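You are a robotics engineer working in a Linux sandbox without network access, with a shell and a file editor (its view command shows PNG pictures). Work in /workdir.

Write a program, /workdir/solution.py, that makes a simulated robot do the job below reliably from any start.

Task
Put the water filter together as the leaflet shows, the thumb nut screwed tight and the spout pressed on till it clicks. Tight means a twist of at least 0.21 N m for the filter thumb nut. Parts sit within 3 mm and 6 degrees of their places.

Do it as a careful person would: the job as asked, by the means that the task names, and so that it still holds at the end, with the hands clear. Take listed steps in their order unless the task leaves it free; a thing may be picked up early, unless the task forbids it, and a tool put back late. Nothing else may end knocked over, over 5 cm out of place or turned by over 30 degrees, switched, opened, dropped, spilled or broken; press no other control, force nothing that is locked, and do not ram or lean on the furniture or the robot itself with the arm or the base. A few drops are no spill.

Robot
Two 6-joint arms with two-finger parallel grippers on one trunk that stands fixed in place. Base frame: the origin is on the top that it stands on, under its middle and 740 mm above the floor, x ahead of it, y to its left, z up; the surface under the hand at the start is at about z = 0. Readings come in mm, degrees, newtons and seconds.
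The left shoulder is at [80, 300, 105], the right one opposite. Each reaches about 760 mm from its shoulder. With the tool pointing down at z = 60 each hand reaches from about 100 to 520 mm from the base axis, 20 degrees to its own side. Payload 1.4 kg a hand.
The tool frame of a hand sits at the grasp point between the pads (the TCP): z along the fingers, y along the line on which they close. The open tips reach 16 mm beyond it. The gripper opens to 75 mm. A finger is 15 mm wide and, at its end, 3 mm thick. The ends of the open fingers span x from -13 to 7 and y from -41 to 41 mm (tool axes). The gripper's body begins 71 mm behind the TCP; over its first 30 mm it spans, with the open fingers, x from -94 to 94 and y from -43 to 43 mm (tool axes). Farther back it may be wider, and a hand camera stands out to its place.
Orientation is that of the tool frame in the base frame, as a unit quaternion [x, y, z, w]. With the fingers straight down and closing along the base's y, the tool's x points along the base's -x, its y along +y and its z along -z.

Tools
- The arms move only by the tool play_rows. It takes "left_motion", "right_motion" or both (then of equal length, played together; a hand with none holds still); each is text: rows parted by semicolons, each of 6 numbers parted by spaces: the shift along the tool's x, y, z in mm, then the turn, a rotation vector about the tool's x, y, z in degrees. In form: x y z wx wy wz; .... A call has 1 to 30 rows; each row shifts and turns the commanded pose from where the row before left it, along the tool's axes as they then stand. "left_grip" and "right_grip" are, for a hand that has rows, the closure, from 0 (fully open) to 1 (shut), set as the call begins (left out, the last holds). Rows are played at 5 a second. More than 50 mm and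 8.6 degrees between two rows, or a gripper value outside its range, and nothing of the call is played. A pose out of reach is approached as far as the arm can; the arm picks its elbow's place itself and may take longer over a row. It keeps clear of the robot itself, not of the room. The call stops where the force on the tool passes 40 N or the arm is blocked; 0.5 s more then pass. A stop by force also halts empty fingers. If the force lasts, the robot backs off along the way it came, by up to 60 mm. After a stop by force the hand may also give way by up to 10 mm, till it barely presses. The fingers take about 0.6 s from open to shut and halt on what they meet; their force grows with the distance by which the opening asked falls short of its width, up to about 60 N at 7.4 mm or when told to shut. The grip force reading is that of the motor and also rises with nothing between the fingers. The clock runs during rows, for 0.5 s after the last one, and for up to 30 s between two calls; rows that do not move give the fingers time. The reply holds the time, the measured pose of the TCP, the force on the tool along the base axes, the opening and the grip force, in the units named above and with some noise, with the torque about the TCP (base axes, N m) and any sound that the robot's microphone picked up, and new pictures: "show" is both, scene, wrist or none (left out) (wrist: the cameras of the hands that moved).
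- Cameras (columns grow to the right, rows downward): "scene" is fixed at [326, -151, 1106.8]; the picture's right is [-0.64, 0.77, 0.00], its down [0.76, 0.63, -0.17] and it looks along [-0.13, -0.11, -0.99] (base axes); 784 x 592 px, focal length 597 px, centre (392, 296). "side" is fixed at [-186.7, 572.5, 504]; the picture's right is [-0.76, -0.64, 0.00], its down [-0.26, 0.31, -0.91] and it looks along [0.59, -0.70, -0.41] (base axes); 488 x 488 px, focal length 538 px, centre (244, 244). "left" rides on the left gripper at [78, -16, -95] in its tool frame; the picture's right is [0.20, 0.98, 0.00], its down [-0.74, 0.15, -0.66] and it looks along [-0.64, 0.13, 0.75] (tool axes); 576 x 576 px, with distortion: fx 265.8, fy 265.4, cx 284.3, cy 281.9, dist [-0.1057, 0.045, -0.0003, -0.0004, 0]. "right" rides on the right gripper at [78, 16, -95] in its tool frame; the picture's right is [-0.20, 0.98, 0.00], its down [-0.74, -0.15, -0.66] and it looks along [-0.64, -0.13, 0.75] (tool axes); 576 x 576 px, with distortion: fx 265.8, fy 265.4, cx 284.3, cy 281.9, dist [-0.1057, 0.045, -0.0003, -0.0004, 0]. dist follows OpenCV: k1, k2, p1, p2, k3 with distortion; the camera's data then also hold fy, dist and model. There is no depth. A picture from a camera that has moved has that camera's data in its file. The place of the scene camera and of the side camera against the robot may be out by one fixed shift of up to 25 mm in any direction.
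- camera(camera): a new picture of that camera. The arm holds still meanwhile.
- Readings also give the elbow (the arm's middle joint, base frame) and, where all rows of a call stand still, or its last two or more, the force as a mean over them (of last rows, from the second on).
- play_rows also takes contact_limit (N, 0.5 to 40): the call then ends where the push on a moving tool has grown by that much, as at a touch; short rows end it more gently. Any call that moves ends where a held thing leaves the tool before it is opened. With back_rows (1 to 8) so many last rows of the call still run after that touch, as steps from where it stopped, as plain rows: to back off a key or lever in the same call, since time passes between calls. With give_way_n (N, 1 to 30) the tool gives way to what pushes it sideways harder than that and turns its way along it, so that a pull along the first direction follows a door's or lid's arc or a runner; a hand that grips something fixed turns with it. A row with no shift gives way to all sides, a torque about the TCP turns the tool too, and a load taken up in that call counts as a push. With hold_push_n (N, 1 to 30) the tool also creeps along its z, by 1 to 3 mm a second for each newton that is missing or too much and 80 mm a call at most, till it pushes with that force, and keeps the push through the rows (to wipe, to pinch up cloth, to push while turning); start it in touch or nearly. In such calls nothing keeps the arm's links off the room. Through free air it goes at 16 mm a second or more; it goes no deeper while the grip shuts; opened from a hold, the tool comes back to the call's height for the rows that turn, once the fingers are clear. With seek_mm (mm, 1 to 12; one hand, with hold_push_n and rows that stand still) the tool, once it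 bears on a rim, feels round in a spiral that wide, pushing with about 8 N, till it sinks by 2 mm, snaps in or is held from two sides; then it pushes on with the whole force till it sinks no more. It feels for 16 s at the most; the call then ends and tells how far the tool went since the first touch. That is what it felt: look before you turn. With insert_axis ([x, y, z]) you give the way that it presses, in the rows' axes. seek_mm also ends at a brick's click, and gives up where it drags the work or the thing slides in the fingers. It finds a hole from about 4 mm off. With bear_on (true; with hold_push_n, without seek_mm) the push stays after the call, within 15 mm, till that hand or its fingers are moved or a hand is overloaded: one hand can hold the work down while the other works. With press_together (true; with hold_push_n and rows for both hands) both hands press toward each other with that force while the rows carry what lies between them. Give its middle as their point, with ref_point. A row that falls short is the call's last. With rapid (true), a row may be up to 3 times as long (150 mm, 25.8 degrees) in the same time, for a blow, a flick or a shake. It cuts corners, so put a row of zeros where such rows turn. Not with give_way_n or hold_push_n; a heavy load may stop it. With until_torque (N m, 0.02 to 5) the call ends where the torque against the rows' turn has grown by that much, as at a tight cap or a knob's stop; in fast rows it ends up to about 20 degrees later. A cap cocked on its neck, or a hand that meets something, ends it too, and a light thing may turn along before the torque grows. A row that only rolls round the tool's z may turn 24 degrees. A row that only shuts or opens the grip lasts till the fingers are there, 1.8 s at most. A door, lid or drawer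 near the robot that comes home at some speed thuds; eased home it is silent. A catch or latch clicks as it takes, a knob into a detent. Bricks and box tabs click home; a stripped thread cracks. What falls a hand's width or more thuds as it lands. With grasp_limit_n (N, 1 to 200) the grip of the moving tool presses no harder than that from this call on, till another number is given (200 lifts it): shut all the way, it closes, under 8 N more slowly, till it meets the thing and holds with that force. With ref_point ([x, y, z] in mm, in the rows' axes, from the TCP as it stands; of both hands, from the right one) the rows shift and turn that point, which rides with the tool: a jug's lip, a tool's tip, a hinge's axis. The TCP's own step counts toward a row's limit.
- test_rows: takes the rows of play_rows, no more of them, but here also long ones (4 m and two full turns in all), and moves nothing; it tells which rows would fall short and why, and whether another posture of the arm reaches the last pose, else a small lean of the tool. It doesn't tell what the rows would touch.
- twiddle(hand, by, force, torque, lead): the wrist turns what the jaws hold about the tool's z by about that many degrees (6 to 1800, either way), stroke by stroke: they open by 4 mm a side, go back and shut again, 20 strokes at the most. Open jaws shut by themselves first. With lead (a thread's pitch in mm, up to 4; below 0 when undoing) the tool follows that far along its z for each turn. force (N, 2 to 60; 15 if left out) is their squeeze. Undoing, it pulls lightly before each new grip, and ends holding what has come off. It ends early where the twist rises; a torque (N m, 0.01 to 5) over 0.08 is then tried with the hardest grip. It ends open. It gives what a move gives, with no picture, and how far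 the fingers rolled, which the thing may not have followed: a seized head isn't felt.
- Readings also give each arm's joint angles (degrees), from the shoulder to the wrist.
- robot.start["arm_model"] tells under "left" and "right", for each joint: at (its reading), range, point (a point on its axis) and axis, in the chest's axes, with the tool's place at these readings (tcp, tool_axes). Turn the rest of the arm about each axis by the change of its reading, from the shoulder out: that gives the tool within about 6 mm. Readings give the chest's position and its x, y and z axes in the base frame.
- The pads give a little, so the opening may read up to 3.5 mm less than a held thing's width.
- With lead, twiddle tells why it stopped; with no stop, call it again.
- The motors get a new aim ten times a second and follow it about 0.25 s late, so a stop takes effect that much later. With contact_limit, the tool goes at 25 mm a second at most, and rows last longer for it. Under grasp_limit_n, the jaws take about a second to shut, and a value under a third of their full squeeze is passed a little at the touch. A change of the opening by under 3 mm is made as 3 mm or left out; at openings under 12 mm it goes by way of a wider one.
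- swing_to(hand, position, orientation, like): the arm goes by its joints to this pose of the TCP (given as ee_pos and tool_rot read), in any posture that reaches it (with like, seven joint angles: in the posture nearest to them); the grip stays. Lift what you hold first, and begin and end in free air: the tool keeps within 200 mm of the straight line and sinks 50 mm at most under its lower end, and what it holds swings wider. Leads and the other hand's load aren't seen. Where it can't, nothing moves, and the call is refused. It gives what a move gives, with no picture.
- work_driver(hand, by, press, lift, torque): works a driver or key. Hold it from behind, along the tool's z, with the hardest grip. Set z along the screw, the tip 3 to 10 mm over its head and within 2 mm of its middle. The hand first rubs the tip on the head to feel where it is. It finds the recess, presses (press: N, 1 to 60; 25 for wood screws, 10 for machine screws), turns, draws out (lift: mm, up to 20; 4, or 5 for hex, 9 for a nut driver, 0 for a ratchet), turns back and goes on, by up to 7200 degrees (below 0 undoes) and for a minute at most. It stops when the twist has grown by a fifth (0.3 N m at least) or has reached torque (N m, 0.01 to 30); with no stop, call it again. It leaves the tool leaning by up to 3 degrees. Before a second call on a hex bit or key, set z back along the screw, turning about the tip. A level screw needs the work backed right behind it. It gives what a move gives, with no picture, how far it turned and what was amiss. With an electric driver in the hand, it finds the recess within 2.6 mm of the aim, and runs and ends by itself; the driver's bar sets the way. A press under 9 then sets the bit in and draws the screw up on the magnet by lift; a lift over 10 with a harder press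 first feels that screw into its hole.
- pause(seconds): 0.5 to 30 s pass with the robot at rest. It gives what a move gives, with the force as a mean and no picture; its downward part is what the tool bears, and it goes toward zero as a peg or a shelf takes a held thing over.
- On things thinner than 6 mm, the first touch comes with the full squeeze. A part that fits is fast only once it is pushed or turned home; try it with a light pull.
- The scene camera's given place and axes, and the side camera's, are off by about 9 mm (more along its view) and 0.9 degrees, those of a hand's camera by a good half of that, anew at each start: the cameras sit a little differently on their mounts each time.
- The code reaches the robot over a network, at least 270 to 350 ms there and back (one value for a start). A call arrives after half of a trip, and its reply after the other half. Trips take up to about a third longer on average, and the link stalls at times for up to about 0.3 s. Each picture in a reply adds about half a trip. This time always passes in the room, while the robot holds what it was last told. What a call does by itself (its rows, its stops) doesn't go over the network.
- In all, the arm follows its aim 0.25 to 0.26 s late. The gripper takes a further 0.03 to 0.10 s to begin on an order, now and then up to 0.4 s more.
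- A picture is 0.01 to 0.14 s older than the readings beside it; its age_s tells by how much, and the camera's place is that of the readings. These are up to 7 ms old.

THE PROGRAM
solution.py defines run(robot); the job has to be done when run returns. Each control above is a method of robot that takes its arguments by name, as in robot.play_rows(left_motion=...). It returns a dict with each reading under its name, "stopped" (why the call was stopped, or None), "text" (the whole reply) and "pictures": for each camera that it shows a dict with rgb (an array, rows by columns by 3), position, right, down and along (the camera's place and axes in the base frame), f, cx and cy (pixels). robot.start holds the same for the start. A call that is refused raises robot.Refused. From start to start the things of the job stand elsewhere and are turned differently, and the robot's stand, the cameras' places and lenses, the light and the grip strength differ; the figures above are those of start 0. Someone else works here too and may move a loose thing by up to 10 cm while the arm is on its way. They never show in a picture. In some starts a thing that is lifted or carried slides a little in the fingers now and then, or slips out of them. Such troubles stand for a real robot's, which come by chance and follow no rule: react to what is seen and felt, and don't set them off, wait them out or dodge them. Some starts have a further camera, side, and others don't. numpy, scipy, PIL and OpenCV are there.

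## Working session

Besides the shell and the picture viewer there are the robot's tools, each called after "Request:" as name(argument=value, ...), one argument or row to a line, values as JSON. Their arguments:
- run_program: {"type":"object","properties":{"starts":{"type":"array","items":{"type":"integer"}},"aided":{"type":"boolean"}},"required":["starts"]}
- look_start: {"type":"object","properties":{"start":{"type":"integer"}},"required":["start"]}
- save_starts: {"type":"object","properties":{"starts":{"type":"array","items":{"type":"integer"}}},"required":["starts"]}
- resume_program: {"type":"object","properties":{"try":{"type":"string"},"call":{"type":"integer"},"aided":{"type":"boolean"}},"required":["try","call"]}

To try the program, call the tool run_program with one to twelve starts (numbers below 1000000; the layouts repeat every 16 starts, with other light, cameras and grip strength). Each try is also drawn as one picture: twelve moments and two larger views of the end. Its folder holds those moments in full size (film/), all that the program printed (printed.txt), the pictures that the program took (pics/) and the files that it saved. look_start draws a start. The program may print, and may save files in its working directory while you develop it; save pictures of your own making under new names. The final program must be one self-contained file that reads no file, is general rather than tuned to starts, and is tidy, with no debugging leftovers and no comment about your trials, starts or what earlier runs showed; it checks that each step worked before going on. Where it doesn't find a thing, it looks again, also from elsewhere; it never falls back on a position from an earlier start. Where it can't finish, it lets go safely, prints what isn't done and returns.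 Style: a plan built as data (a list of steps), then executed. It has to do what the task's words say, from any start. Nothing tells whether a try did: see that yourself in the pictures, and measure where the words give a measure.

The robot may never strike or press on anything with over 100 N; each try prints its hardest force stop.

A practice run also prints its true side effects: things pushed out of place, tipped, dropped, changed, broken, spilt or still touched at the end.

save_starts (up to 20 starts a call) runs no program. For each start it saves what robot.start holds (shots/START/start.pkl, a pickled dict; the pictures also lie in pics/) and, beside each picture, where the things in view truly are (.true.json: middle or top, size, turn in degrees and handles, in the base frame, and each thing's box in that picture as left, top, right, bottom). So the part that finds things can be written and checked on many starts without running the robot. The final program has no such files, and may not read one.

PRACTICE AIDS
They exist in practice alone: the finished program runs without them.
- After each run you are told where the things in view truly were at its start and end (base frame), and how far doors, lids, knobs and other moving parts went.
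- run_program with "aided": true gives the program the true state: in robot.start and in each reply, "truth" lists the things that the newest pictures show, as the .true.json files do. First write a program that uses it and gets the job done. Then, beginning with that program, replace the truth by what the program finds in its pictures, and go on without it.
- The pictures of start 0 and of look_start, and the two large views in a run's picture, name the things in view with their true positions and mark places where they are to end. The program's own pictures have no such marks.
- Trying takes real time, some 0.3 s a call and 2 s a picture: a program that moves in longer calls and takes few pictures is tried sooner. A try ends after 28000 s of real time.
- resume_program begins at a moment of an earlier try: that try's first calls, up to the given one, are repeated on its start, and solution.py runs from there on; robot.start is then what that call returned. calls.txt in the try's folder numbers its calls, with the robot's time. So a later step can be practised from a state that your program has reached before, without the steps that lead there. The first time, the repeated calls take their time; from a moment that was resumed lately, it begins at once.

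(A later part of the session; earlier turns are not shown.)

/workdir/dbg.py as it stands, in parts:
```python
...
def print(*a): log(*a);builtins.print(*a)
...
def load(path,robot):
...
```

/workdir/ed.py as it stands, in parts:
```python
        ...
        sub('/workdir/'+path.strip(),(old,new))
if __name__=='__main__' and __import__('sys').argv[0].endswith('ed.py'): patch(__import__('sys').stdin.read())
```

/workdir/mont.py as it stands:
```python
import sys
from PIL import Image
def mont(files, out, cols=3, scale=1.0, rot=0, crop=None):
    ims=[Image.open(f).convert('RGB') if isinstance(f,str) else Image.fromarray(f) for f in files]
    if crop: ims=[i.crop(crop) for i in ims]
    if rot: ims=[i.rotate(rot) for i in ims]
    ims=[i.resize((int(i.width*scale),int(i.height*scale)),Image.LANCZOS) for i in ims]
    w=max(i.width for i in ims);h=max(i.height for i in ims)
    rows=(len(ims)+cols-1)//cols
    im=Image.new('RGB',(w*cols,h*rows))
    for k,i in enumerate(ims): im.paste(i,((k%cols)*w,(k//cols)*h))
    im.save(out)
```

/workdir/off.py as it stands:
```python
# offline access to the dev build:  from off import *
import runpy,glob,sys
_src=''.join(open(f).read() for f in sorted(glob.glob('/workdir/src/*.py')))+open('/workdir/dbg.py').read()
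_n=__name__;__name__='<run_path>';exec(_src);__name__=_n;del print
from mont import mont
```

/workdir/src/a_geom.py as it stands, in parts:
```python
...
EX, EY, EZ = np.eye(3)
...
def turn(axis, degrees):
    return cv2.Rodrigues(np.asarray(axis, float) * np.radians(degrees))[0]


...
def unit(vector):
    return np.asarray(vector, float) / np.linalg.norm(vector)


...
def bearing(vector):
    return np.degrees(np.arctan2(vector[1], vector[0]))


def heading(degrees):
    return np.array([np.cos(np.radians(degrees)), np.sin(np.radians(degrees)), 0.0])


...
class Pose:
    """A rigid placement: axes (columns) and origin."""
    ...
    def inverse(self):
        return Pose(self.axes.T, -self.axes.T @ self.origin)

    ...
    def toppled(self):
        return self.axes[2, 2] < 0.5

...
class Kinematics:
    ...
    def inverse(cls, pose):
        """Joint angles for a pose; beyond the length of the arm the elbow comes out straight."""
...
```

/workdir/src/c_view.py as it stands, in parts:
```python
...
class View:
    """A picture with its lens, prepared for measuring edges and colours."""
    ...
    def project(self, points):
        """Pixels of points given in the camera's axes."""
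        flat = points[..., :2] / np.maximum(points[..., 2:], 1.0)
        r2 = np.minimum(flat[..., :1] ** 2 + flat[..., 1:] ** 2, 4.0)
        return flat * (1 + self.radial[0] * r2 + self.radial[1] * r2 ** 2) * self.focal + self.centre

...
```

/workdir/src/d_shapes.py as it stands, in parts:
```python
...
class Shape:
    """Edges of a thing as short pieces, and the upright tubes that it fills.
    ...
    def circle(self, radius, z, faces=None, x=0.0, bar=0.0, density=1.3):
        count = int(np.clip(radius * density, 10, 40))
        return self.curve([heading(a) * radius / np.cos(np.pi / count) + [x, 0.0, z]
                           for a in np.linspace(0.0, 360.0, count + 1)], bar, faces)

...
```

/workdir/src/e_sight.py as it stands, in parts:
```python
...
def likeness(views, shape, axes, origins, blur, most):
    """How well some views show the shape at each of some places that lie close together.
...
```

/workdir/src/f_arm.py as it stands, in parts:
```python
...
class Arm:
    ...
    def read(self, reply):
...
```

Request:
run_program(
  starts=[101,103,104,108],
)

```text
start 101: the program ran to its end; ended at 1225 s after 442 calls; force stops 0; side effects: none; picture: runs/037_start101/film.png
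truly, at the start (base frame, mm): filter base middle [300.0, -262.0, 82.0], turned -20.0 degrees; seal ring middle [192.0, 183.0, 15.0], turned -82.0 degrees; strainer disc middle [210.0, -422.0, 17.0], turned -90.0 degrees; carbon cartridge middle [330.0, -490.0, 21.0], turned -90.0 degrees; strainer disc middle [210.0, -490.0, 17.0], turned -90.0 degrees; resin cartridge middle [330.0, -558.0, 21.0], turned -90.0 degrees; strainer disc middle [210.0, -558.0, 17.0], turned -90.0 degrees; mineral cartridge middle [330.0, -422.0, 21.0], turned -90.0 degrees; filter sleeve middle [351.0, 204.0, 64.0], turned -82.0 degrees; filter lid middle [274.0, 139.0, 14.0], turned -82.0 degrees; filter thumb nut middle [207.0, 74.0, 16.0], turned -82.0 degrees; filter spout middle [344.0, 88.0, 66.0], turned -172.0 degrees; small washing tub middle [265.0, -730.0, 45.0], turned -90.0 degrees; small yellow t-shirt middle [276.0, -738.0, 36.0], its own corners (two of the hem, then the upper outer ends) [[251.0, -786.0, 5.0], [259.0, -718.0, 5.0], [244.0, -654.0, 5.0], [317.0, -783.0, 5.0]], the middle of its top edge [294.0, -678.0, 40.0], 19% lying open; cartridge tray middle [280.0, -490.0, 9.0], turned -90.0 degrees; housing tray middle [274.0, 139.0, 10.0], turned -82.0 degrees
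truly, at the end (base frame, mm): filter base middle [300.0, -262.0, 82.0], turned -20.0 degrees; seal ring middle [281.0, -255.0, 24.0], turned -172.0 degrees; strainer disc middle [281.0, -255.0, 25.0], turned -16.0 degrees; carbon cartridge middle [281.0, -255.0, 44.0], turned -37.0 degrees; strainer disc middle [281.0, -255.0, 62.0], turned -25.0 degrees; resin cartridge middle [281.0, -255.0, 81.0], turned -32.0 degrees; strainer disc middle [280.0, -255.0, 99.0], turned -14.0 degrees; mineral cartridge middle [280.0, -255.0, 118.0], turned -51.0 degrees; filter sleeve middle [281.0, -255.0, 84.0], turned -120.0 degrees; filter lid middle [280.0, -255.0, 144.0], turned -120.0 degrees; filter thumb nut middle [204.0, 52.0, 21.0], turned -5.0 degrees; filter spout middle [344.0, 87.0, 66.0], turned -172.0 degrees; cartridge tray middle [280.0, -490.0, 9.0], turned -90.0 degrees; housing tray middle [274.0, 139.0, 10.0], turned -82.0 degrees; small washing tub middle [265.0, -730.0, 45.0], turned -90.0 degrees; small yellow t-shirt middle [276.0, -738.0, 36.0], its own corners (two of the hem, then the upper outer ends) [[251.0, -786.0, 5.0], [259.0, -718.0, 5.0], [244.0, -654.0, 5.0], [317.0, -783.0, 5.0]], the middle of its top edge [294.0, -678.0, 40.0], 19% lying open
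fit the seal ring: EMULATED SLIP
fit the first strainer disc: EMULATED SLIP
fit the first strainer disc: EMULATED SLIP
fit the carbon cartridge: EMULATED SLIP
fit the third strainer disc: EMULATED SLIP
fit the sleeve: EMULATED SLIP
  ! 289 play_rows ['stopped in row 8 (right hand): the held thing left the tool; the commanded pose is now the measured one']
fit the sleeve: the right arm was stopped (stopped in row 8 (right hand): the held thing left the tool; the commanded pose is now the measured one)
fit the sleeve: the sleeve does not show where it was
fit the lid: EMULATED SLIP
set the thumb nut on the rod: EMULATED SLIP
set the thumb nut on the rod: the right arm does not reach far enough
set the thumb nut on the rod: the right arm does not reach far enough
set the thumb nut on the rod: the right arm does not reach far enough
set the thumb nut on the rod: the right arm does not reach far enough
set the thumb nut on the rod: the right arm does not reach far enough
set the thumb nut on the rod: the right arm does not reach far enough
set the thumb nut on the rod: the right arm does not reach far enough
STOPPED 10 Trouble('it went wrong 8 times')

start 103: the program ran to its end; ended at 1867 s after 672 calls; force stops 0; side effects: none; picture: runs/037_start103/film.png
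truly, at the start (base frame, mm): filter base middle [266.0, 103.0, 82.0], turned 78.0 degrees; seal ring middle [243.0, 445.0, 15.0], turned -96.0 degrees; strainer disc middle [260.0, -172.0, 17.0], turned -90.0 degrees; carbon cartridge middle [380.0, -240.0, 21.0], turned -90.0 degrees; strainer disc middle [260.0, -240.0, 17.0], turned -90.0 degrees; resin cartridge middle [380.0, -308.0, 21.0], turned -90.0 degrees; strainer disc middle [260.0, -308.0, 17.0], turned -90.0 degrees; mineral cartridge middle [380.0, -172.0, 21.0], turned -90.0 degrees; filter sleeve middle [402.0, 427.0, 64.0], turned -96.0 degrees; filter lid middle [311.0, 382.0, 14.0], turned -96.0 degrees; filter thumb nut middle [230.0, 335.0, 16.0], turned -96.0 degrees; filter spout middle [366.0, 315.0, 66.0], turned 174.0 degrees; cartridge tray middle [330.0, -240.0, 9.0], turned -90.0 degrees; housing tray middle [311.0, 382.0, 10.0], turned -96.0 degrees; small yellow t-shirt middle [326.0, -488.0, 36.0], its own corners (two of the hem, then the upper outer ends) [[301.0, -536.0, 5.0], [309.0, -468.0, 5.0], [294.0, -404.0, 5.0], [367.0, -533.0, 5.0]], the middle of its top edge [344.0, -428.0, 40.0], 19% lying open; small washing tub middle [315.0, -480.0, 45.0], turned -90.0 degrees
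truly, at the end (base frame, mm): filter base middle [267.0, 103.0, 82.0], turned 77.0 degrees; seal ring middle [263.0, 82.0, 24.0], turned -145.0 degrees; strainer disc middle [263.0, 83.0, 26.0], turned -64.0 degrees; carbon cartridge middle [263.0, 83.0, 44.0], turned -22.0 degrees; strainer disc middle [263.0, 83.0, 62.0], turned -57.0 degrees; mineral cartridge middle [263.0, 83.0, 118.0], turned -21.0 degrees; filter sleeve middle [263.0, 83.0, 84.0], turned -161.0 degrees; filter lid middle [263.0, 83.0, 144.0], turned -168.0 degrees; filter thumb nut middle [263.0, 83.0, 162.0], turned -148.0 degrees; filter spout middle [283.0, 170.0, 86.0], turned 76.0 degrees; housing tray middle [311.0, 381.0, 10.0], turned -96.0 degrees; small yellow t-shirt middle [326.0, -488.0, 36.0], its own corners (two of the hem, then the upper outer ends) [[301.0, -536.0, 5.0], [309.0, -468.0, 5.0], [294.0, -404.0, 5.0], [367.0, -533.0, 5.0]], the middle of its top edge [344.0, -428.0, 40.0], 19% lying open; small washing tub middle [315.0, -480.0, 45.0], turned -90.0 degrees; cartridge tray middle [327.0, -240.0, 9.0], turned -89.0 degrees
fit the seal ring: EMULATED SLIP
fit the first strainer disc: EMULATED SLIP
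fit the first strainer disc: EMULATED SLIP
fit the carbon cartridge: EMULATED SLIP
fit the carbon cartridge: the carbon cartridge does not show where it was
fit the third strainer disc: EMULATED SLIP
fit the sleeve: EMULATED SLIP
fit the lid: EMULATED SLIP
set the thumb nut on the rod: EMULATED SLIP
set the thumb nut on the rod: the nut does not go on with this end first
set the spout on its nipple: EMULATED SLIP
DONE t 1866

start 104: the program ran to its end; ended at 1250 s after 442 calls; force stops 0; side effects: none; picture: runs/037_start104/film.png
truly, at the start (base frame, mm): filter base middle [356.0, -237.0, 82.0], turned -90.0 degrees; seal ring middle [247.0, 138.0, 15.0], turned -95.0 degrees; strainer disc middle [260.0, -472.0, 17.0], turned -90.0 degrees; carbon cartridge middle [380.0, -540.0, 21.0], turned -90.0 degrees; strainer disc middle [260.0, -540.0, 17.0], turned -90.0 degrees; resin cartridge middle [380.0, -608.0, 21.0], turned -90.0 degrees; strainer disc middle [260.0, -608.0, 17.0], turned -90.0 degrees; mineral cartridge middle [380.0, -472.0, 21.0], turned -90.0 degrees; filter sleeve middle [406.0, 125.0, 64.0], turned -95.0 degrees; filter lid middle [317.0, 77.0, 14.0], turned -95.0 degrees; filter thumb nut middle [238.0, 28.0, 16.0], turned -95.0 degrees; filter spout middle [374.0, 12.0, 66.0], turned 175.0 degrees; cartridge tray middle [330.0, -540.0, 9.0], turned -90.0 degrees; small washing tub middle [315.0, -780.0, 45.0], turned -90.0 degrees; small yellow t-shirt middle [326.0, -788.0, 36.0], its own corners (two of the hem, then the upper outer ends) [[301.0, -836.0, 5.0], [309.0, -768.0, 5.0], [294.0, -704.0, 5.0], [367.0, -833.0, 5.0]], the middle of its top edge [344.0, -728.0, 40.0], 19% lying open; housing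 tray middle [317.0, 77.0, 10.0], turned -95.0 degrees
truly, at the end (base frame, mm): filter base middle [356.0, -237.0, 82.0], turned -90.0 degrees; seal ring middle [356.0, -217.0, 24.0], turned -137.0 degrees; strainer disc middle [355.0, -217.0, 25.0], turned -28.0 degrees; carbon cartridge middle [356.0, -217.0, 44.0], turned -26.0 degrees; strainer disc middle [355.0, -217.0, 62.0], turned -26.0 degrees; resin cartridge middle [356.0, -217.0, 81.0], turned -20.0 degrees; strainer disc middle [355.0, -217.0, 99.0], turned -15.0 degrees; mineral cartridge middle [355.0, -217.0, 118.0], turned -49.0 degrees; filter sleeve middle [355.0, -217.0, 84.0], turned -131.0 degrees; filter lid middle [355.0, -217.0, 144.0], turned -140.0 degrees; filter thumb nut middle [364.0, -233.0, 168.0], turned 101.0 degrees; filter spout middle [374.0, 12.0, 66.0], turned 175.0 degrees; cartridge tray middle [331.0, -539.0, 9.0], turned -90.0 degrees; housing tray middle [317.0, 77.0, 10.0], turned -95.0 degrees; small washing tub middle [315.0, -780.0, 45.0], turned -90.0 degrees; small yellow t-shirt middle [326.0, -788.0, 36.0], its own corners (two of the hem, then the upper outer ends) [[301.0, -836.0, 5.0], [309.0, -768.0, 5.0], [294.0, -704.0, 5.0], [367.0, -833.0, 5.0]], the middle of its top edge [344.0, -728.0, 40.0], 19% lying open
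fit the seal ring: EMULATED SLIP
fit the first strainer disc: EMULATED SLIP
fit the first strainer disc: EMULATED SLIP
fit the carbon cartridge: EMULATED SLIP
  ! 190 play_rows ['stopped in row 7 (right hand): the held thing left the tool; the commanded pose is now the measured one']
fit the resin cartridge: the right arm was stopped (stopped in row 7 (right hand): the held thing left the tool; the commanded pose is now the measured one)
fit the third strainer disc: EMULATED SLIP
fit the sleeve: EMULATED SLIP
fit the lid: EMULATED SLIP
set the thumb nut on the rod: EMULATED SLIP
set the thumb nut on the rod: the nut is not on its pin
set the thumb nut on the rod: the nut does not show where it was
STOPPED 10 Trouble('no hand can get at the nut')

start 108: the program ran to its end; ended at 1538 s after 553 calls; force stops 0; side effects: none; picture: runs/037_start108/film.png
truly, at the start (base frame, mm): filter base middle [321.0, -191.0, 82.0], turned 136.0 degrees; seal ring middle [191.0, 172.0, 15.0], turned -103.0 degrees; strainer disc middle [210.0, -422.0, 17.0], turned -90.0 degrees; carbon cartridge middle [330.0, -490.0, 21.0], turned -90.0 degrees; strainer disc middle [210.0, -490.0, 17.0], turned -90.0 degrees; resin cartridge middle [330.0, -558.0, 21.0], turned -90.0 degrees; strainer disc middle [210.0, -558.0, 17.0], turned -90.0 degrees; mineral cartridge middle [330.0, -422.0, 21.0], turned -90.0 degrees; filter sleeve middle [347.0, 135.0, 64.0], turned -103.0 degrees; filter lid middle [251.0, 101.0, 14.0], turned -103.0 degrees; filter thumb nut middle [166.0, 65.0, 16.0], turned -103.0 degrees; filter spout middle [298.0, 28.0, 66.0], turned 167.0 degrees; small washing tub middle [258.0, -734.0, 45.0], turned -89.0 degrees; small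 yellow t-shirt middle [270.0, -741.0, 35.0], its own corners (two of the hem, then the upper outer ends) [[246.0, -791.0, 5.0], [253.0, -722.0, 5.0], [237.0, -656.0, 5.0], [312.0, -786.0, 5.0]], the middle of its top edge [288.0, -681.0, 37.0], 20% lying open; cartridge tray middle [280.0, -490.0, 9.0], turned -90.0 degrees; housing tray middle [251.0, 101.0, 10.0], turned -103.0 degrees
truly, at the end (base frame, mm): filter base middle [321.0, -191.0, 82.0], turned 135.0 degrees; seal ring middle [335.0, -205.0, 24.0], turned -136.0 degrees; strainer disc middle [335.0, -205.0, 26.0], turned -9.0 degrees; carbon cartridge middle [335.0, -205.0, 44.0], turned -37.0 degrees; strainer disc middle [335.0, -205.0, 62.0], turned -19.0 degrees; resin cartridge middle [335.0, -205.0, 81.0], turned -26.0 degrees; strainer disc middle [335.0, -205.0, 99.0], turned -8.0 degrees; mineral cartridge middle [335.0, -205.0, 118.0], turned -46.0 degrees; filter sleeve middle [336.0, -205.0, 84.0], turned -145.0 degrees; filter lid middle [336.0, -206.0, 144.0], turned -119.0 degrees; filter thumb nut middle [335.0, -205.0, 162.0], turned 143.0 degrees; filter spout middle [272.0, -142.0, 86.0], turned 136.0 degrees; cartridge tray middle [280.0, -490.0, 9.0], turned -90.0 degrees; small washing tub middle [258.0, -734.0, 45.0], turned -89.0 degrees; small yellow t-shirt middle [270.0, -741.0, 35.0], its own corners (two of the hem, then the upper outer ends) [[246.0, -791.0, 5.0], [253.0, -722.0, 5.0], [237.0, -656.0, 5.0], [312.0, -786.0, 5.0]], the middle of its top edge [288.0, -681.0, 37.0], 20% lying open; housing tray middle [252.0, 101.0, 10.0], turned -103.0 degrees
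fit the seal ring: EMULATED SLIP
fit the first strainer disc: EMULATED SLIP
fit the first strainer disc: EMULATED SLIP
fit the carbon cartridge: EMULATED SLIP
fit the third strainer disc: EMULATED SLIP
fit the sleeve: EMULATED SLIP
fit the lid: the lid does not show where it was
set the thumb nut on the rod: EMULATED SLIP
set the spout on its nipple: EMULATED SLIP
press the spout on: the spout does not show where it was
DONE t 1538
```

```bash
cd /workdir && awk '/== step 10/{s=1} s' runs/037_start101/log.txt | sed 's/jump \[[^]]*\]//' | cut -c1-130 | sed -n '7,22p'; echo; awk '/== step 10/{s=1} s' runs/037_start104/log.txt | sed 's/jump \[[^]]*\]//' | cut -c1-130 | sed -n '7,60p'; echo; awk '/== step 3/{s=1} /== step 4/{s=0} s' runs/037_start108/log.txt | grep -v look | cut -c1-130 | head -14
```

```text
set the thumb nut on the rod: EMULATED SLIP
   spotted nut 0.81 [198.3  39.4  22.4] 25
   look 110 c388 r  tr6 sp7
   look 111 c390 r  tr10 nu8
   look 112 c394 r  tr8 ba7 nu7 sp8
   choose nut [ -0.3 -16.9  -2.1 -13.9  -6.1 -17.   -4.1 -17.  -31.2 -30.2  -5.4 -15.8   2.8 -10.4 -34.   -3.6]
   look 113 c397 r  tr9 nu7 sp7
   look 114 c399 r  tr10 nu7 sp6
   at [ 0.3 -0.8  0.2  0.6  0.5 -0.3]
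   gap 31.2
   look 115 c403 r  tr9 nu8 sp7
   in hand [-1.5  0.1 -2.4  1.1  1.5  0.7] [ 7.  56.9]
   look 116 c406 r  LI5 mi7 nu6 sl5
   slid? True 0.61 -> 0.65 [-0.4 -0.1  0.5  0.1  0.2  0.2]
set the thumb nut on the rod: the right arm does not reach far enough
   look 117 c409 r  LI4 mi8 nu8 sl5

set the thumb nut on the rod: EMULATED SLIP
   spotted nut 0.84 [253.1  64.1  23. ] -110
   look 104 c372 r  tr8 sp9
   look 105 c374 r  tr10 nu7
   look 106 c378 r  tr10 ba8 li8 mi8 ri8 re9 di9 di9 di10 ca6 nu6 sl6 sp8
   choose nut [  8.   -4.4   7.   -3.3   6.  -17.    5.  -15.3  -8.4   5.9 -17.2   5.1  -4.  -14.5 -14.4 -12.8]
   look 107 c382 l  tr10 nu8 sp9
   look 108 c384 l  tr9 nu7 sp9
   at [ 1.2 -0.9  1.4 -0.1  0.  -0.7]
   gap 31.3
   look 109 c390 l  tr9 NU5 sp9
   slid? True 0.53 -> 0.68 [ 5.1  0.1 -6.  -0.2  5.3  0.1]
   in hand [ 4.8  0.1 -4.9 -0.2  5.4  0.1] [-23.3 -52.3]
   look 110 c393 l  tr9 li8 mi7 re8 di8 nu8 sl6
   to 172.0 c394 [ -0.9  -1.1 170.6] sd [0.9 0.4 0.4] tilt [ 0.3 -0.6] F [ 3.3 -0.1  1.7]
   look 111 c395 l  tr9 li7 mi7 re8 di9 nu8 sl5
   to 157.3 c396 [ -0.2  -0.2 161.5] sd [0.8 0.4 0.4] tilt [-0.1 -0.9] F [4.4 0.6 2.3]
   to 167.5155356574317 c397 [ -2.   -0.7 166.6] sd [0.9 0.4 0.6] tilt [ 0.5 -0.6] F [-4.8  0.1 -3.3]
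   look 112 c398 l  tr9 li7 mi7 re8 di8 nu7 sl4
   slid? True 0.66 -> 0.76 [ 6.2 -0.1 -9.   0.1 -0.3 -0.1]
   to 157.3 c399 [ -1.4  -0.6 159.8] sd [0.8 0.4 0.6] tilt [-1.2 -0.5] F [-3.7  0.2  0.4]
   look 113 c400 l  tr10 LI6 mi6 re7 di8 nu6 sl6
   slid? True 0.61 -> 0.62 [ 0.3  0.1 -0.4  0.2  0.3 -0.4]
   look 114 c403 l  tr10 li7 mi6 NU5 SL5
   look 115 c407 r  tr10 ba7 li7 mi8 ri7 re9 di8 di9 DI5 ca8 NU4 sl7 sp9
   look 116 c411 l  tr7 ba9 li8 ri6 re7 di8 DI5 DI5 CA5 NU3 sl8 sp9
   look 117 c414 l  ba8 li8 RI5 re8 di8 di8 DI1 ca6 NU4 sl7
   seat False 0.36 [ -0.   -0.  159.3]
   scan 0.1983671694624518 [  0.7   1.4 160.3]
set the thumb nut on the rod: the nut is not on its pin
   spotted nut 0.64 [ 546.7 -444.4   18.8] 165
   look 118 c420 r  tr10 ba7 li6 mi8 ri7 re9 di9 di8 DI5 ca7 sl6 sp8
   spotted nut 0.56 [ 488.3 -510.4   15.5] 172
   look 119 c422 r  ba8 NU6
   spotted nut 0.46 [ 490.2 -466.3   16.8] -6
   look 120 c426 r  tr9 NU8
   choose nut [-16.8 -16.8 -16.8 -16.8 -16.8 -16.8 -16.8 -16.8  -6.6   5.9 -11.1   5.1  -8.2 -14.7 -19.4  -8.7]
   spotted nut 0.38 [ 570.2 -404.4   18.6] -168
   look 121 c429 r  NU4
   spotted nut 0.40 [ 579.8 -400.6   15.9] 63
   look 122 c430 r  NU4
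set the thumb nut on the rod: the nut does not show where it was
   spotted nut 0.49 [ 519.9 -420.9   16.3] -15
   look 123 c435 r  ba9 NU6
   spotted nut 0.59 [ 667.9 -505.4   16.3] -75
   look 124 c439 r  tr10 ba5 NU6
   choose nut [-16.8 -26.6 -16.8 -16.8 -16.8 -16.8 -16.8 -16.8 -16.6  -3.5  -3.5  -6.5  -3.9  -3.4  -7.5  -3.2]
   choose nut [-16.8 -26.6 -16.8 -16.8 -16.8 -16.8 -16.8 -16.8 -16.6  -3.5  -3.5  -6.5  -3.9  -3.4  -7.5  -3.2]
   choose nut [-16.8 -26.6 -16.8 -16.8 -16.8 -16.8 -16.8 -16.8 -16.6  -3.5  -3.5  -6.5  -3.9  -3.4  -7.5  -3.2]
   choose nut [-16.8 -26.6 -16.8 -16.8 -16.8 -16.8 -16.8 -16.8 -16.6  -3.5  -3.5  -6.5  -3.9  -3.4  -7.5  -3.2]
   choose nut [-16.8 -26.6 -16.8 -16.8 -16.8 -16.8 -16.8 -16.8 -16.6  -3.5  -3.5  -6.5  -3.9  -3.4  -7.5  -3.2]
   choose nut [-16.8 -26.6 -16.8 -16.8 -16.8 -16.8 -16.8 -16.8 -16.6  -3.5  -3.5  -6.5  -3.9  -3.4  -7.5  -3.2]
   choose nut [-16.8 -26.6 -16.8 -16.8 -16.8 -16.8 -16.8 -16.8 -16.6  -3.5  -3.5  -6.5  -3.9  -3.4  -7.5  -3.2]
   choose nut [-16.8 -26.6 -16.8 -16.8 -16.8 -16.8 -16.8 -16.8 -16.6  -3.5  -3.5  -6.5  -3.9  -3.4  -7.5  -3.2]

== step 3 fit the carbon cartridge call 119 t 359 cpu 21
   choose carbon cartridge [-17.3 -17.3 -17.3 -17.3   7.8   7.5   7.    6.5]
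   at [-0.6  0.6 -0.  -1.2 -1.2  0.6]
   gap 43.4
fit the carbon cartridge: EMULATED SLIP
   spotted carbon cartridge 0.86 [ 345.  -488.7    6. ] 0
   choose carbon cartridge [-17.3 -17.3 -17.3 -17.3   7.7   7.5   7.    6.5]
   at [-0.7  0.8  0.3 -1.1 -1.4  0. ]
   gap 43.4
   in hand [-0.5 -0.1  0.2  0.7  1.6 -0.1] [0.5 0.6]
   to 172.0 c144 [  0.2  -0.2 172.7] sd [0.6 0.3 0.5] tilt [1.1 0.5] F [ 0.6 -0.2  2.3]
   to 155.0 c146 [  0.2  -0.  155.9] sd [0.7 0.3 0.5] tilt [0.2 0.5] F [3.6 0.2 2.1]
   to 124.0 c148 [ -0.3   0.2 125.8] sd [0.6 0.3 0.5] tilt [1.3 0.4] F [ 3.1 -0.8  1.6]
   to 70.5 c149 [-1.2  0.4 69.5] sd [0.7 0.3 0.5] tilt [1.4 0.4] F [ 0.9 -0.5  1. ]
```

```bash
cd /workdir && cat > t41.py <<'EOF'
exec(open('off.py').read())
class Cam: parent=1
def getview(run,n):
    p,ax,o,op,th,_=pickle.load(open('/workdir/runs/%s/v%03d.pkl'%(run,n),'rb'))
    c=Cam();c.pose=Pose(ax,o);v=View(p,c);v.open=op.astype(np.float32)
    k=[t for t in th if t[0]=='nut'][0]
    return v,Pose(k[1],k[2]),k[3]
if __name__=='__main__':
    ims=[]
    for run,ns in (('034_start42',(73,74,75,76,77,78,95)),('037_start101',(111,112,113,114,115,116,117)),('037_start104',(105,106,107,108,109,110,113))):
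        for n in ns:
            v,P,f=getview(run,n);E=v.eye.inverse()*P;c=v.project(E(10*EZ));d=np.linalg.norm(E.origin);s=200/(50*v.focal[0]/d)
            M=np.array([[-s,0,100+s*c[0]],[0,-s,100+s*c[1]]])
            im=cv2.warpAffine((255*(v.rgb/255)**.55).astype(np.uint8),M,(200,200),flags=cv2.INTER_CUBIC)
            for z,col in ((0,(255,0,0)),(21.5,(0,255,0))):
                for a in range(0,360,20):
                    q=M@np.r_[v.project(E(13*heading(a)+z*EZ)),1];cv2.circle(im,(int(q[0]),int(q[1])),1,col,-1)
            cv2.putText(im,str(n),(2,12),0,.4,(255,0,0));ims.append(im[...,::-1])
    cv2.imwrite('v/a.png',np.vstack([np.hstack(ims[i:i+7]) for i in range(0,len(ims),7)]))
EOF
python3 t41.py
```

```text
(no output)
```

View /workdir/v/a.png

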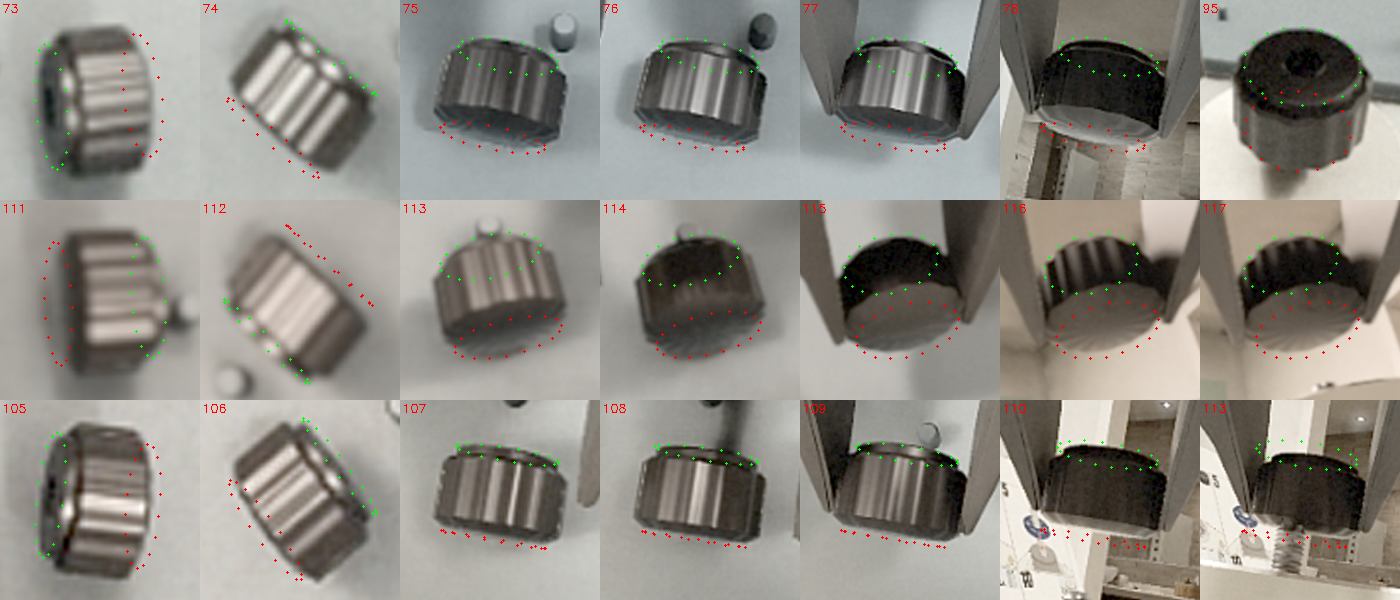

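```bash
cd /workdir && cat > t42.py <<'EOF'
s=open('t41.py').read().split("if __name__")[0];exec(s)
import re
FL=Pose(turn(EX,180.0),21.5*EZ)
shapes=[Shape(0,13).circle(r,z,f,density=2.5) for r,z,f in ((13,.3,"out down"),(12.6,.2,"out down"),(13,.6,"out down"),(12.8,.3,"out down soft"))]
for run in ('031_start42','035_start42','036_start42','037_start101','037_start103','037_start104'):
    for f in sorted(glob.glob('/workdir/runs/%s/v*.pkl'%run)):
        n=int(f[-7:-4])
        if n<70: continue
        v,P,found=getview(run,n)
        if not(found and P.toppled() and P.origin[2]<30): continue
        out=[]
        for b in shapes:
            out.append('%3d/%3d'%tuple(100*likeness([v],b,Q.axes,Q(np.outer([-.5,0,.5],EZ)),0.,24).max() for Q in (P,P*FL)))
        print(run,n,'d %.0f'%np.linalg.norm(v.eye.origin-P.origin),'cos %.1f'%(unit(v.eye.origin-P.origin)@P.axes[:,2]),'ax %4.0f'%bearing(P.axes[:,2]),*out)
EOF
OMP_NUM_THREADS=1 python3 t42.py
```

```text
031_start42 75 d 310 cos 0.3 ax  -93  71/ 34  74/ 40  75/ 21  72/ 83Traceback (most recent call last):
  File "/workdir/t42.py", line 13, in <module>
    out.append('%3d/%3d'%tuple(100*likeness([v],b,Q.axes,Q(np.outer([-.5,0,.5],EZ)),0.,24).max() for Q in (P,P*FL)))
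                         ~~~~~^^^^^^^^^^^^^^^^^^^^^^^^^^^^^^^^^^^^^^^^^^^^^^^^^^^^^^^^^^^^^^^^^^^^^^^^^^^^^^^^^^^^^
  File "/workdir/t42.py", line 13, in <genexpr>
    out.append('%3d/%3d'%tuple(100*likeness([v],b,Q.axes,Q(np.outer([-.5,0,.5],EZ)),0.,24).max() for Q in (P,P*FL)))
                                   ~~~~~~~~^^^^^^^^^^^^^^^^^^^^^^^^^^^^^^^^^^^^^^^^^^^^^^^
  File "<string>", line 707, in likeness
IndexError: index 0 is out of bounds for axis 0 with size 0
```

```bash
cd /workdir && sed -i 's/(12.8,.3,"out down soft")/(12.8,.3,None)/' t42.py && OMP_NUM_THREADS=1 python3 t42.py | cut -c5-
```

```text
start42 75 d 310 cos 0.3 ax  -93  71/ 34  74/ 40  75/ 21  15/ 37
start42 76 d 311 cos 0.1 ax  -93  86/ 30  87/ 17  90/ 22  55/ 48
start42 78 d 180 cos -0.1 ax  -93  49/ 29  47/ 14  63/ 31  51/ 11
start42 82 d 308 cos 0.3 ax  -93  68/ 38  72/ 42  74/ 22  14/ 39
start42 83 d 312 cos 0.1 ax  -93  88/ 35  87/ 18  91/ 26  50/ 50
start42 84 d 188 cos -0.2 ax  -93  67/ 90  61/ 94  69/ 91  69/ 26
start42 85 d 153 cos -0.2 ax  -93  62/ 87  63/ 89  70/ 88  64/ 29
start42 73 d 310 cos 0.3 ax  -93  70/ 38  74/ 44  74/ 21  18/ 40
start42 74 d 310 cos 0.1 ax  -93  86/ 35  86/ 18  89/ 26  49/ 50
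start42 75 d 186 cos -0.2 ax  -93  50/ 92  52/ 94  54/ 92  52/ 28
start42 76 d 149 cos -0.2 ax  -93  45/ 80  44/ 77  55/ 75  48/ 31
start42 89 d 304 cos -0.3 ax   87  35/ 79  43/ 70  20/ 84  38/ 13
start42 90 d 311 cos -0.1 ax   88  36/ 87  17/ 87  23/ 88  53/ 49
start42 91 d 175 cos 0.7 ax   88  87/ 19  79/ 18  86/ 19  31/ 19
start42 92 d 152 cos 0.8 ax   88  78/ 17  68/ 16  75/ 16  24/ 16
start42 96 d 299 cos -0.3 ax   86  43/ 68  47/ 71  25/ 73  45/ 13
start42 97 d 312 cos -0.1 ax   86  22/ 83  24/ 83  14/ 89  37/ 53
start42 98 d 173 cos 0.7 ax   86  87/ 27  79/ 20  87/ 27  29/ 24
start42 99 d 153 cos 0.8 ax   86  77/ 19  70/ 17  74/ 17  22/ 18
start42 103 d 303 cos -0.2 ax   85  47/ 68  49/ 72  42/ 75  48/ 14
start42 104 d 309 cos -0.0 ax   84  18/ 83  14/ 82  10/ 88  33/ 51
start42 105 d 176 cos 0.7 ax   85  88/ 28  80/ 17  88/ 30  27/ 24
start42 106 d 152 cos 0.8 ax   85  72/ 20  68/ 26  69/ 19  23/ 20
start42 109 d 302 cos -0.2 ax   83  39/ 72  51/ 75  31/ 77  42/ 16
start42 110 d 309 cos -0.1 ax   83  14/ 83  18/ 82   9/ 88  32/ 51
start42 111 d 173 cos 0.7 ax   83  85/ 33  75/ 30  86/ 32  31/ 31
start42 112 d 151 cos 0.8 ax   83  75/ 18  64/ 17  71/ 18  24/ 18
start42 114 d 304 cos -0.2 ax   82  47/ 70  50/ 74  43/ 75  48/ 17
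start42 115 d 310 cos -0.0 ax   82  16/ 74  19/ 74  10/ 83  29/ 50
start42 116 d 174 cos 0.7 ax   83  85/ 26  81/ 26  85/ 26  27/ 25
start42 117 d 152 cos 0.8 ax   83  64/ 22  46/ 20  61/ 22  18/ 22
start42 73 d 311 cos 0.3 ax  -93  71/ 37  74/ 41  74/ 21  13/ 40
start42 74 d 310 cos 0.1 ax  -93  86/ 43  88/ 37  88/ 36  50/ 60
start42 76 d 180 cos -0.1 ax  -92  70/ 31  69/ 13  80/ 29  72/ 14
start42 84 d 309 cos 0.3 ax  -89  77/ 38  67/ 43  82/ 22  12/ 41
start42 85 d 311 cos 0.1 ax  -89  89/ 37  86/ 24  91/ 27  57/ 50
start42 86 d 182 cos -0.2 ax  -89  66/ 93  62/ 94  65/ 93  67/ 29
start42 87 d 152 cos -0.2 ax  -89  63/ 91  62/ 94  70/ 90  65/ 30
start42 100 d 304 cos -0.3 ax   91  43/ 80  44/ 70  34/ 84  45/ 13
start42 101 d 308 cos -0.0 ax   91  37/ 89  36/ 89  32/ 91  50/ 59
start42 102 d 172 cos 0.7 ax   91  83/ 27  78/ 19  83/ 27  22/ 25
start42 103 d 152 cos 0.8 ax   92  75/ 18  68/ 17  73/ 18  23/ 17
start101 111 d 311 cos -0.2 ax   84  58/ 58  66/ 61  57/ 59  59/ 15
start101 112 d 316 cos -0.0 ax   84  82/ 21  81/ 20  84/ 20  80/ 14
start101 113 d 181 cos -0.3 ax   84  31/ 69  39/ 66  29/ 69  33/ 13
start101 114 d 150 cos -0.4 ax   84  34/ 88  31/ 88  35/ 89  34/ 51
start103 102 d 346 cos -0.2 ax   45  63/ 52  67/ 56  65/ 52  64/ 21
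start103 103 d 346 cos -0.5 ax   45  57/ 66  55/ 57  61/ 64  55/ 40
start103 104 d 197 cos -0.0 ax   45  35/ 62  35/ 65  40/ 61  38/ 50
start103 105 d 166 cos 0.1 ax   45  30/ 24  17/ 20  46/ 24  34/ 32
start103 118 d 348 cos 0.2 ax -134  81/ 66  80/ 69  81/ 67  37/ 67
start103 119 d 355 cos 0.5 ax -135  72/ 56  63/ 55  70/ 60  41/ 55
start103 120 d 175 cos 0.8 ax -135  76/ 33  70/ 23  73/ 30  25/ 34
start103 121 d 159 cos 0.9 ax -135  37/ 16  15/ 10  34/ 13   7/ 11
start104 105 d 316 cos 0.3 ax -113  79/ 51  70/ 47  83/ 47  13/ 53
start104 106 d 313 cos 0.2 ax -113  91/ 62  92/ 63  90/ 60  43/ 63
start104 107 d 191 cos -0.0 ax -113  95/ 93  96/ 94  96/ 93  95/ 55
start104 108 d 158 cos 0.0 ax -113  94/ 58  92/ 59  97/ 58  95/ 49
```

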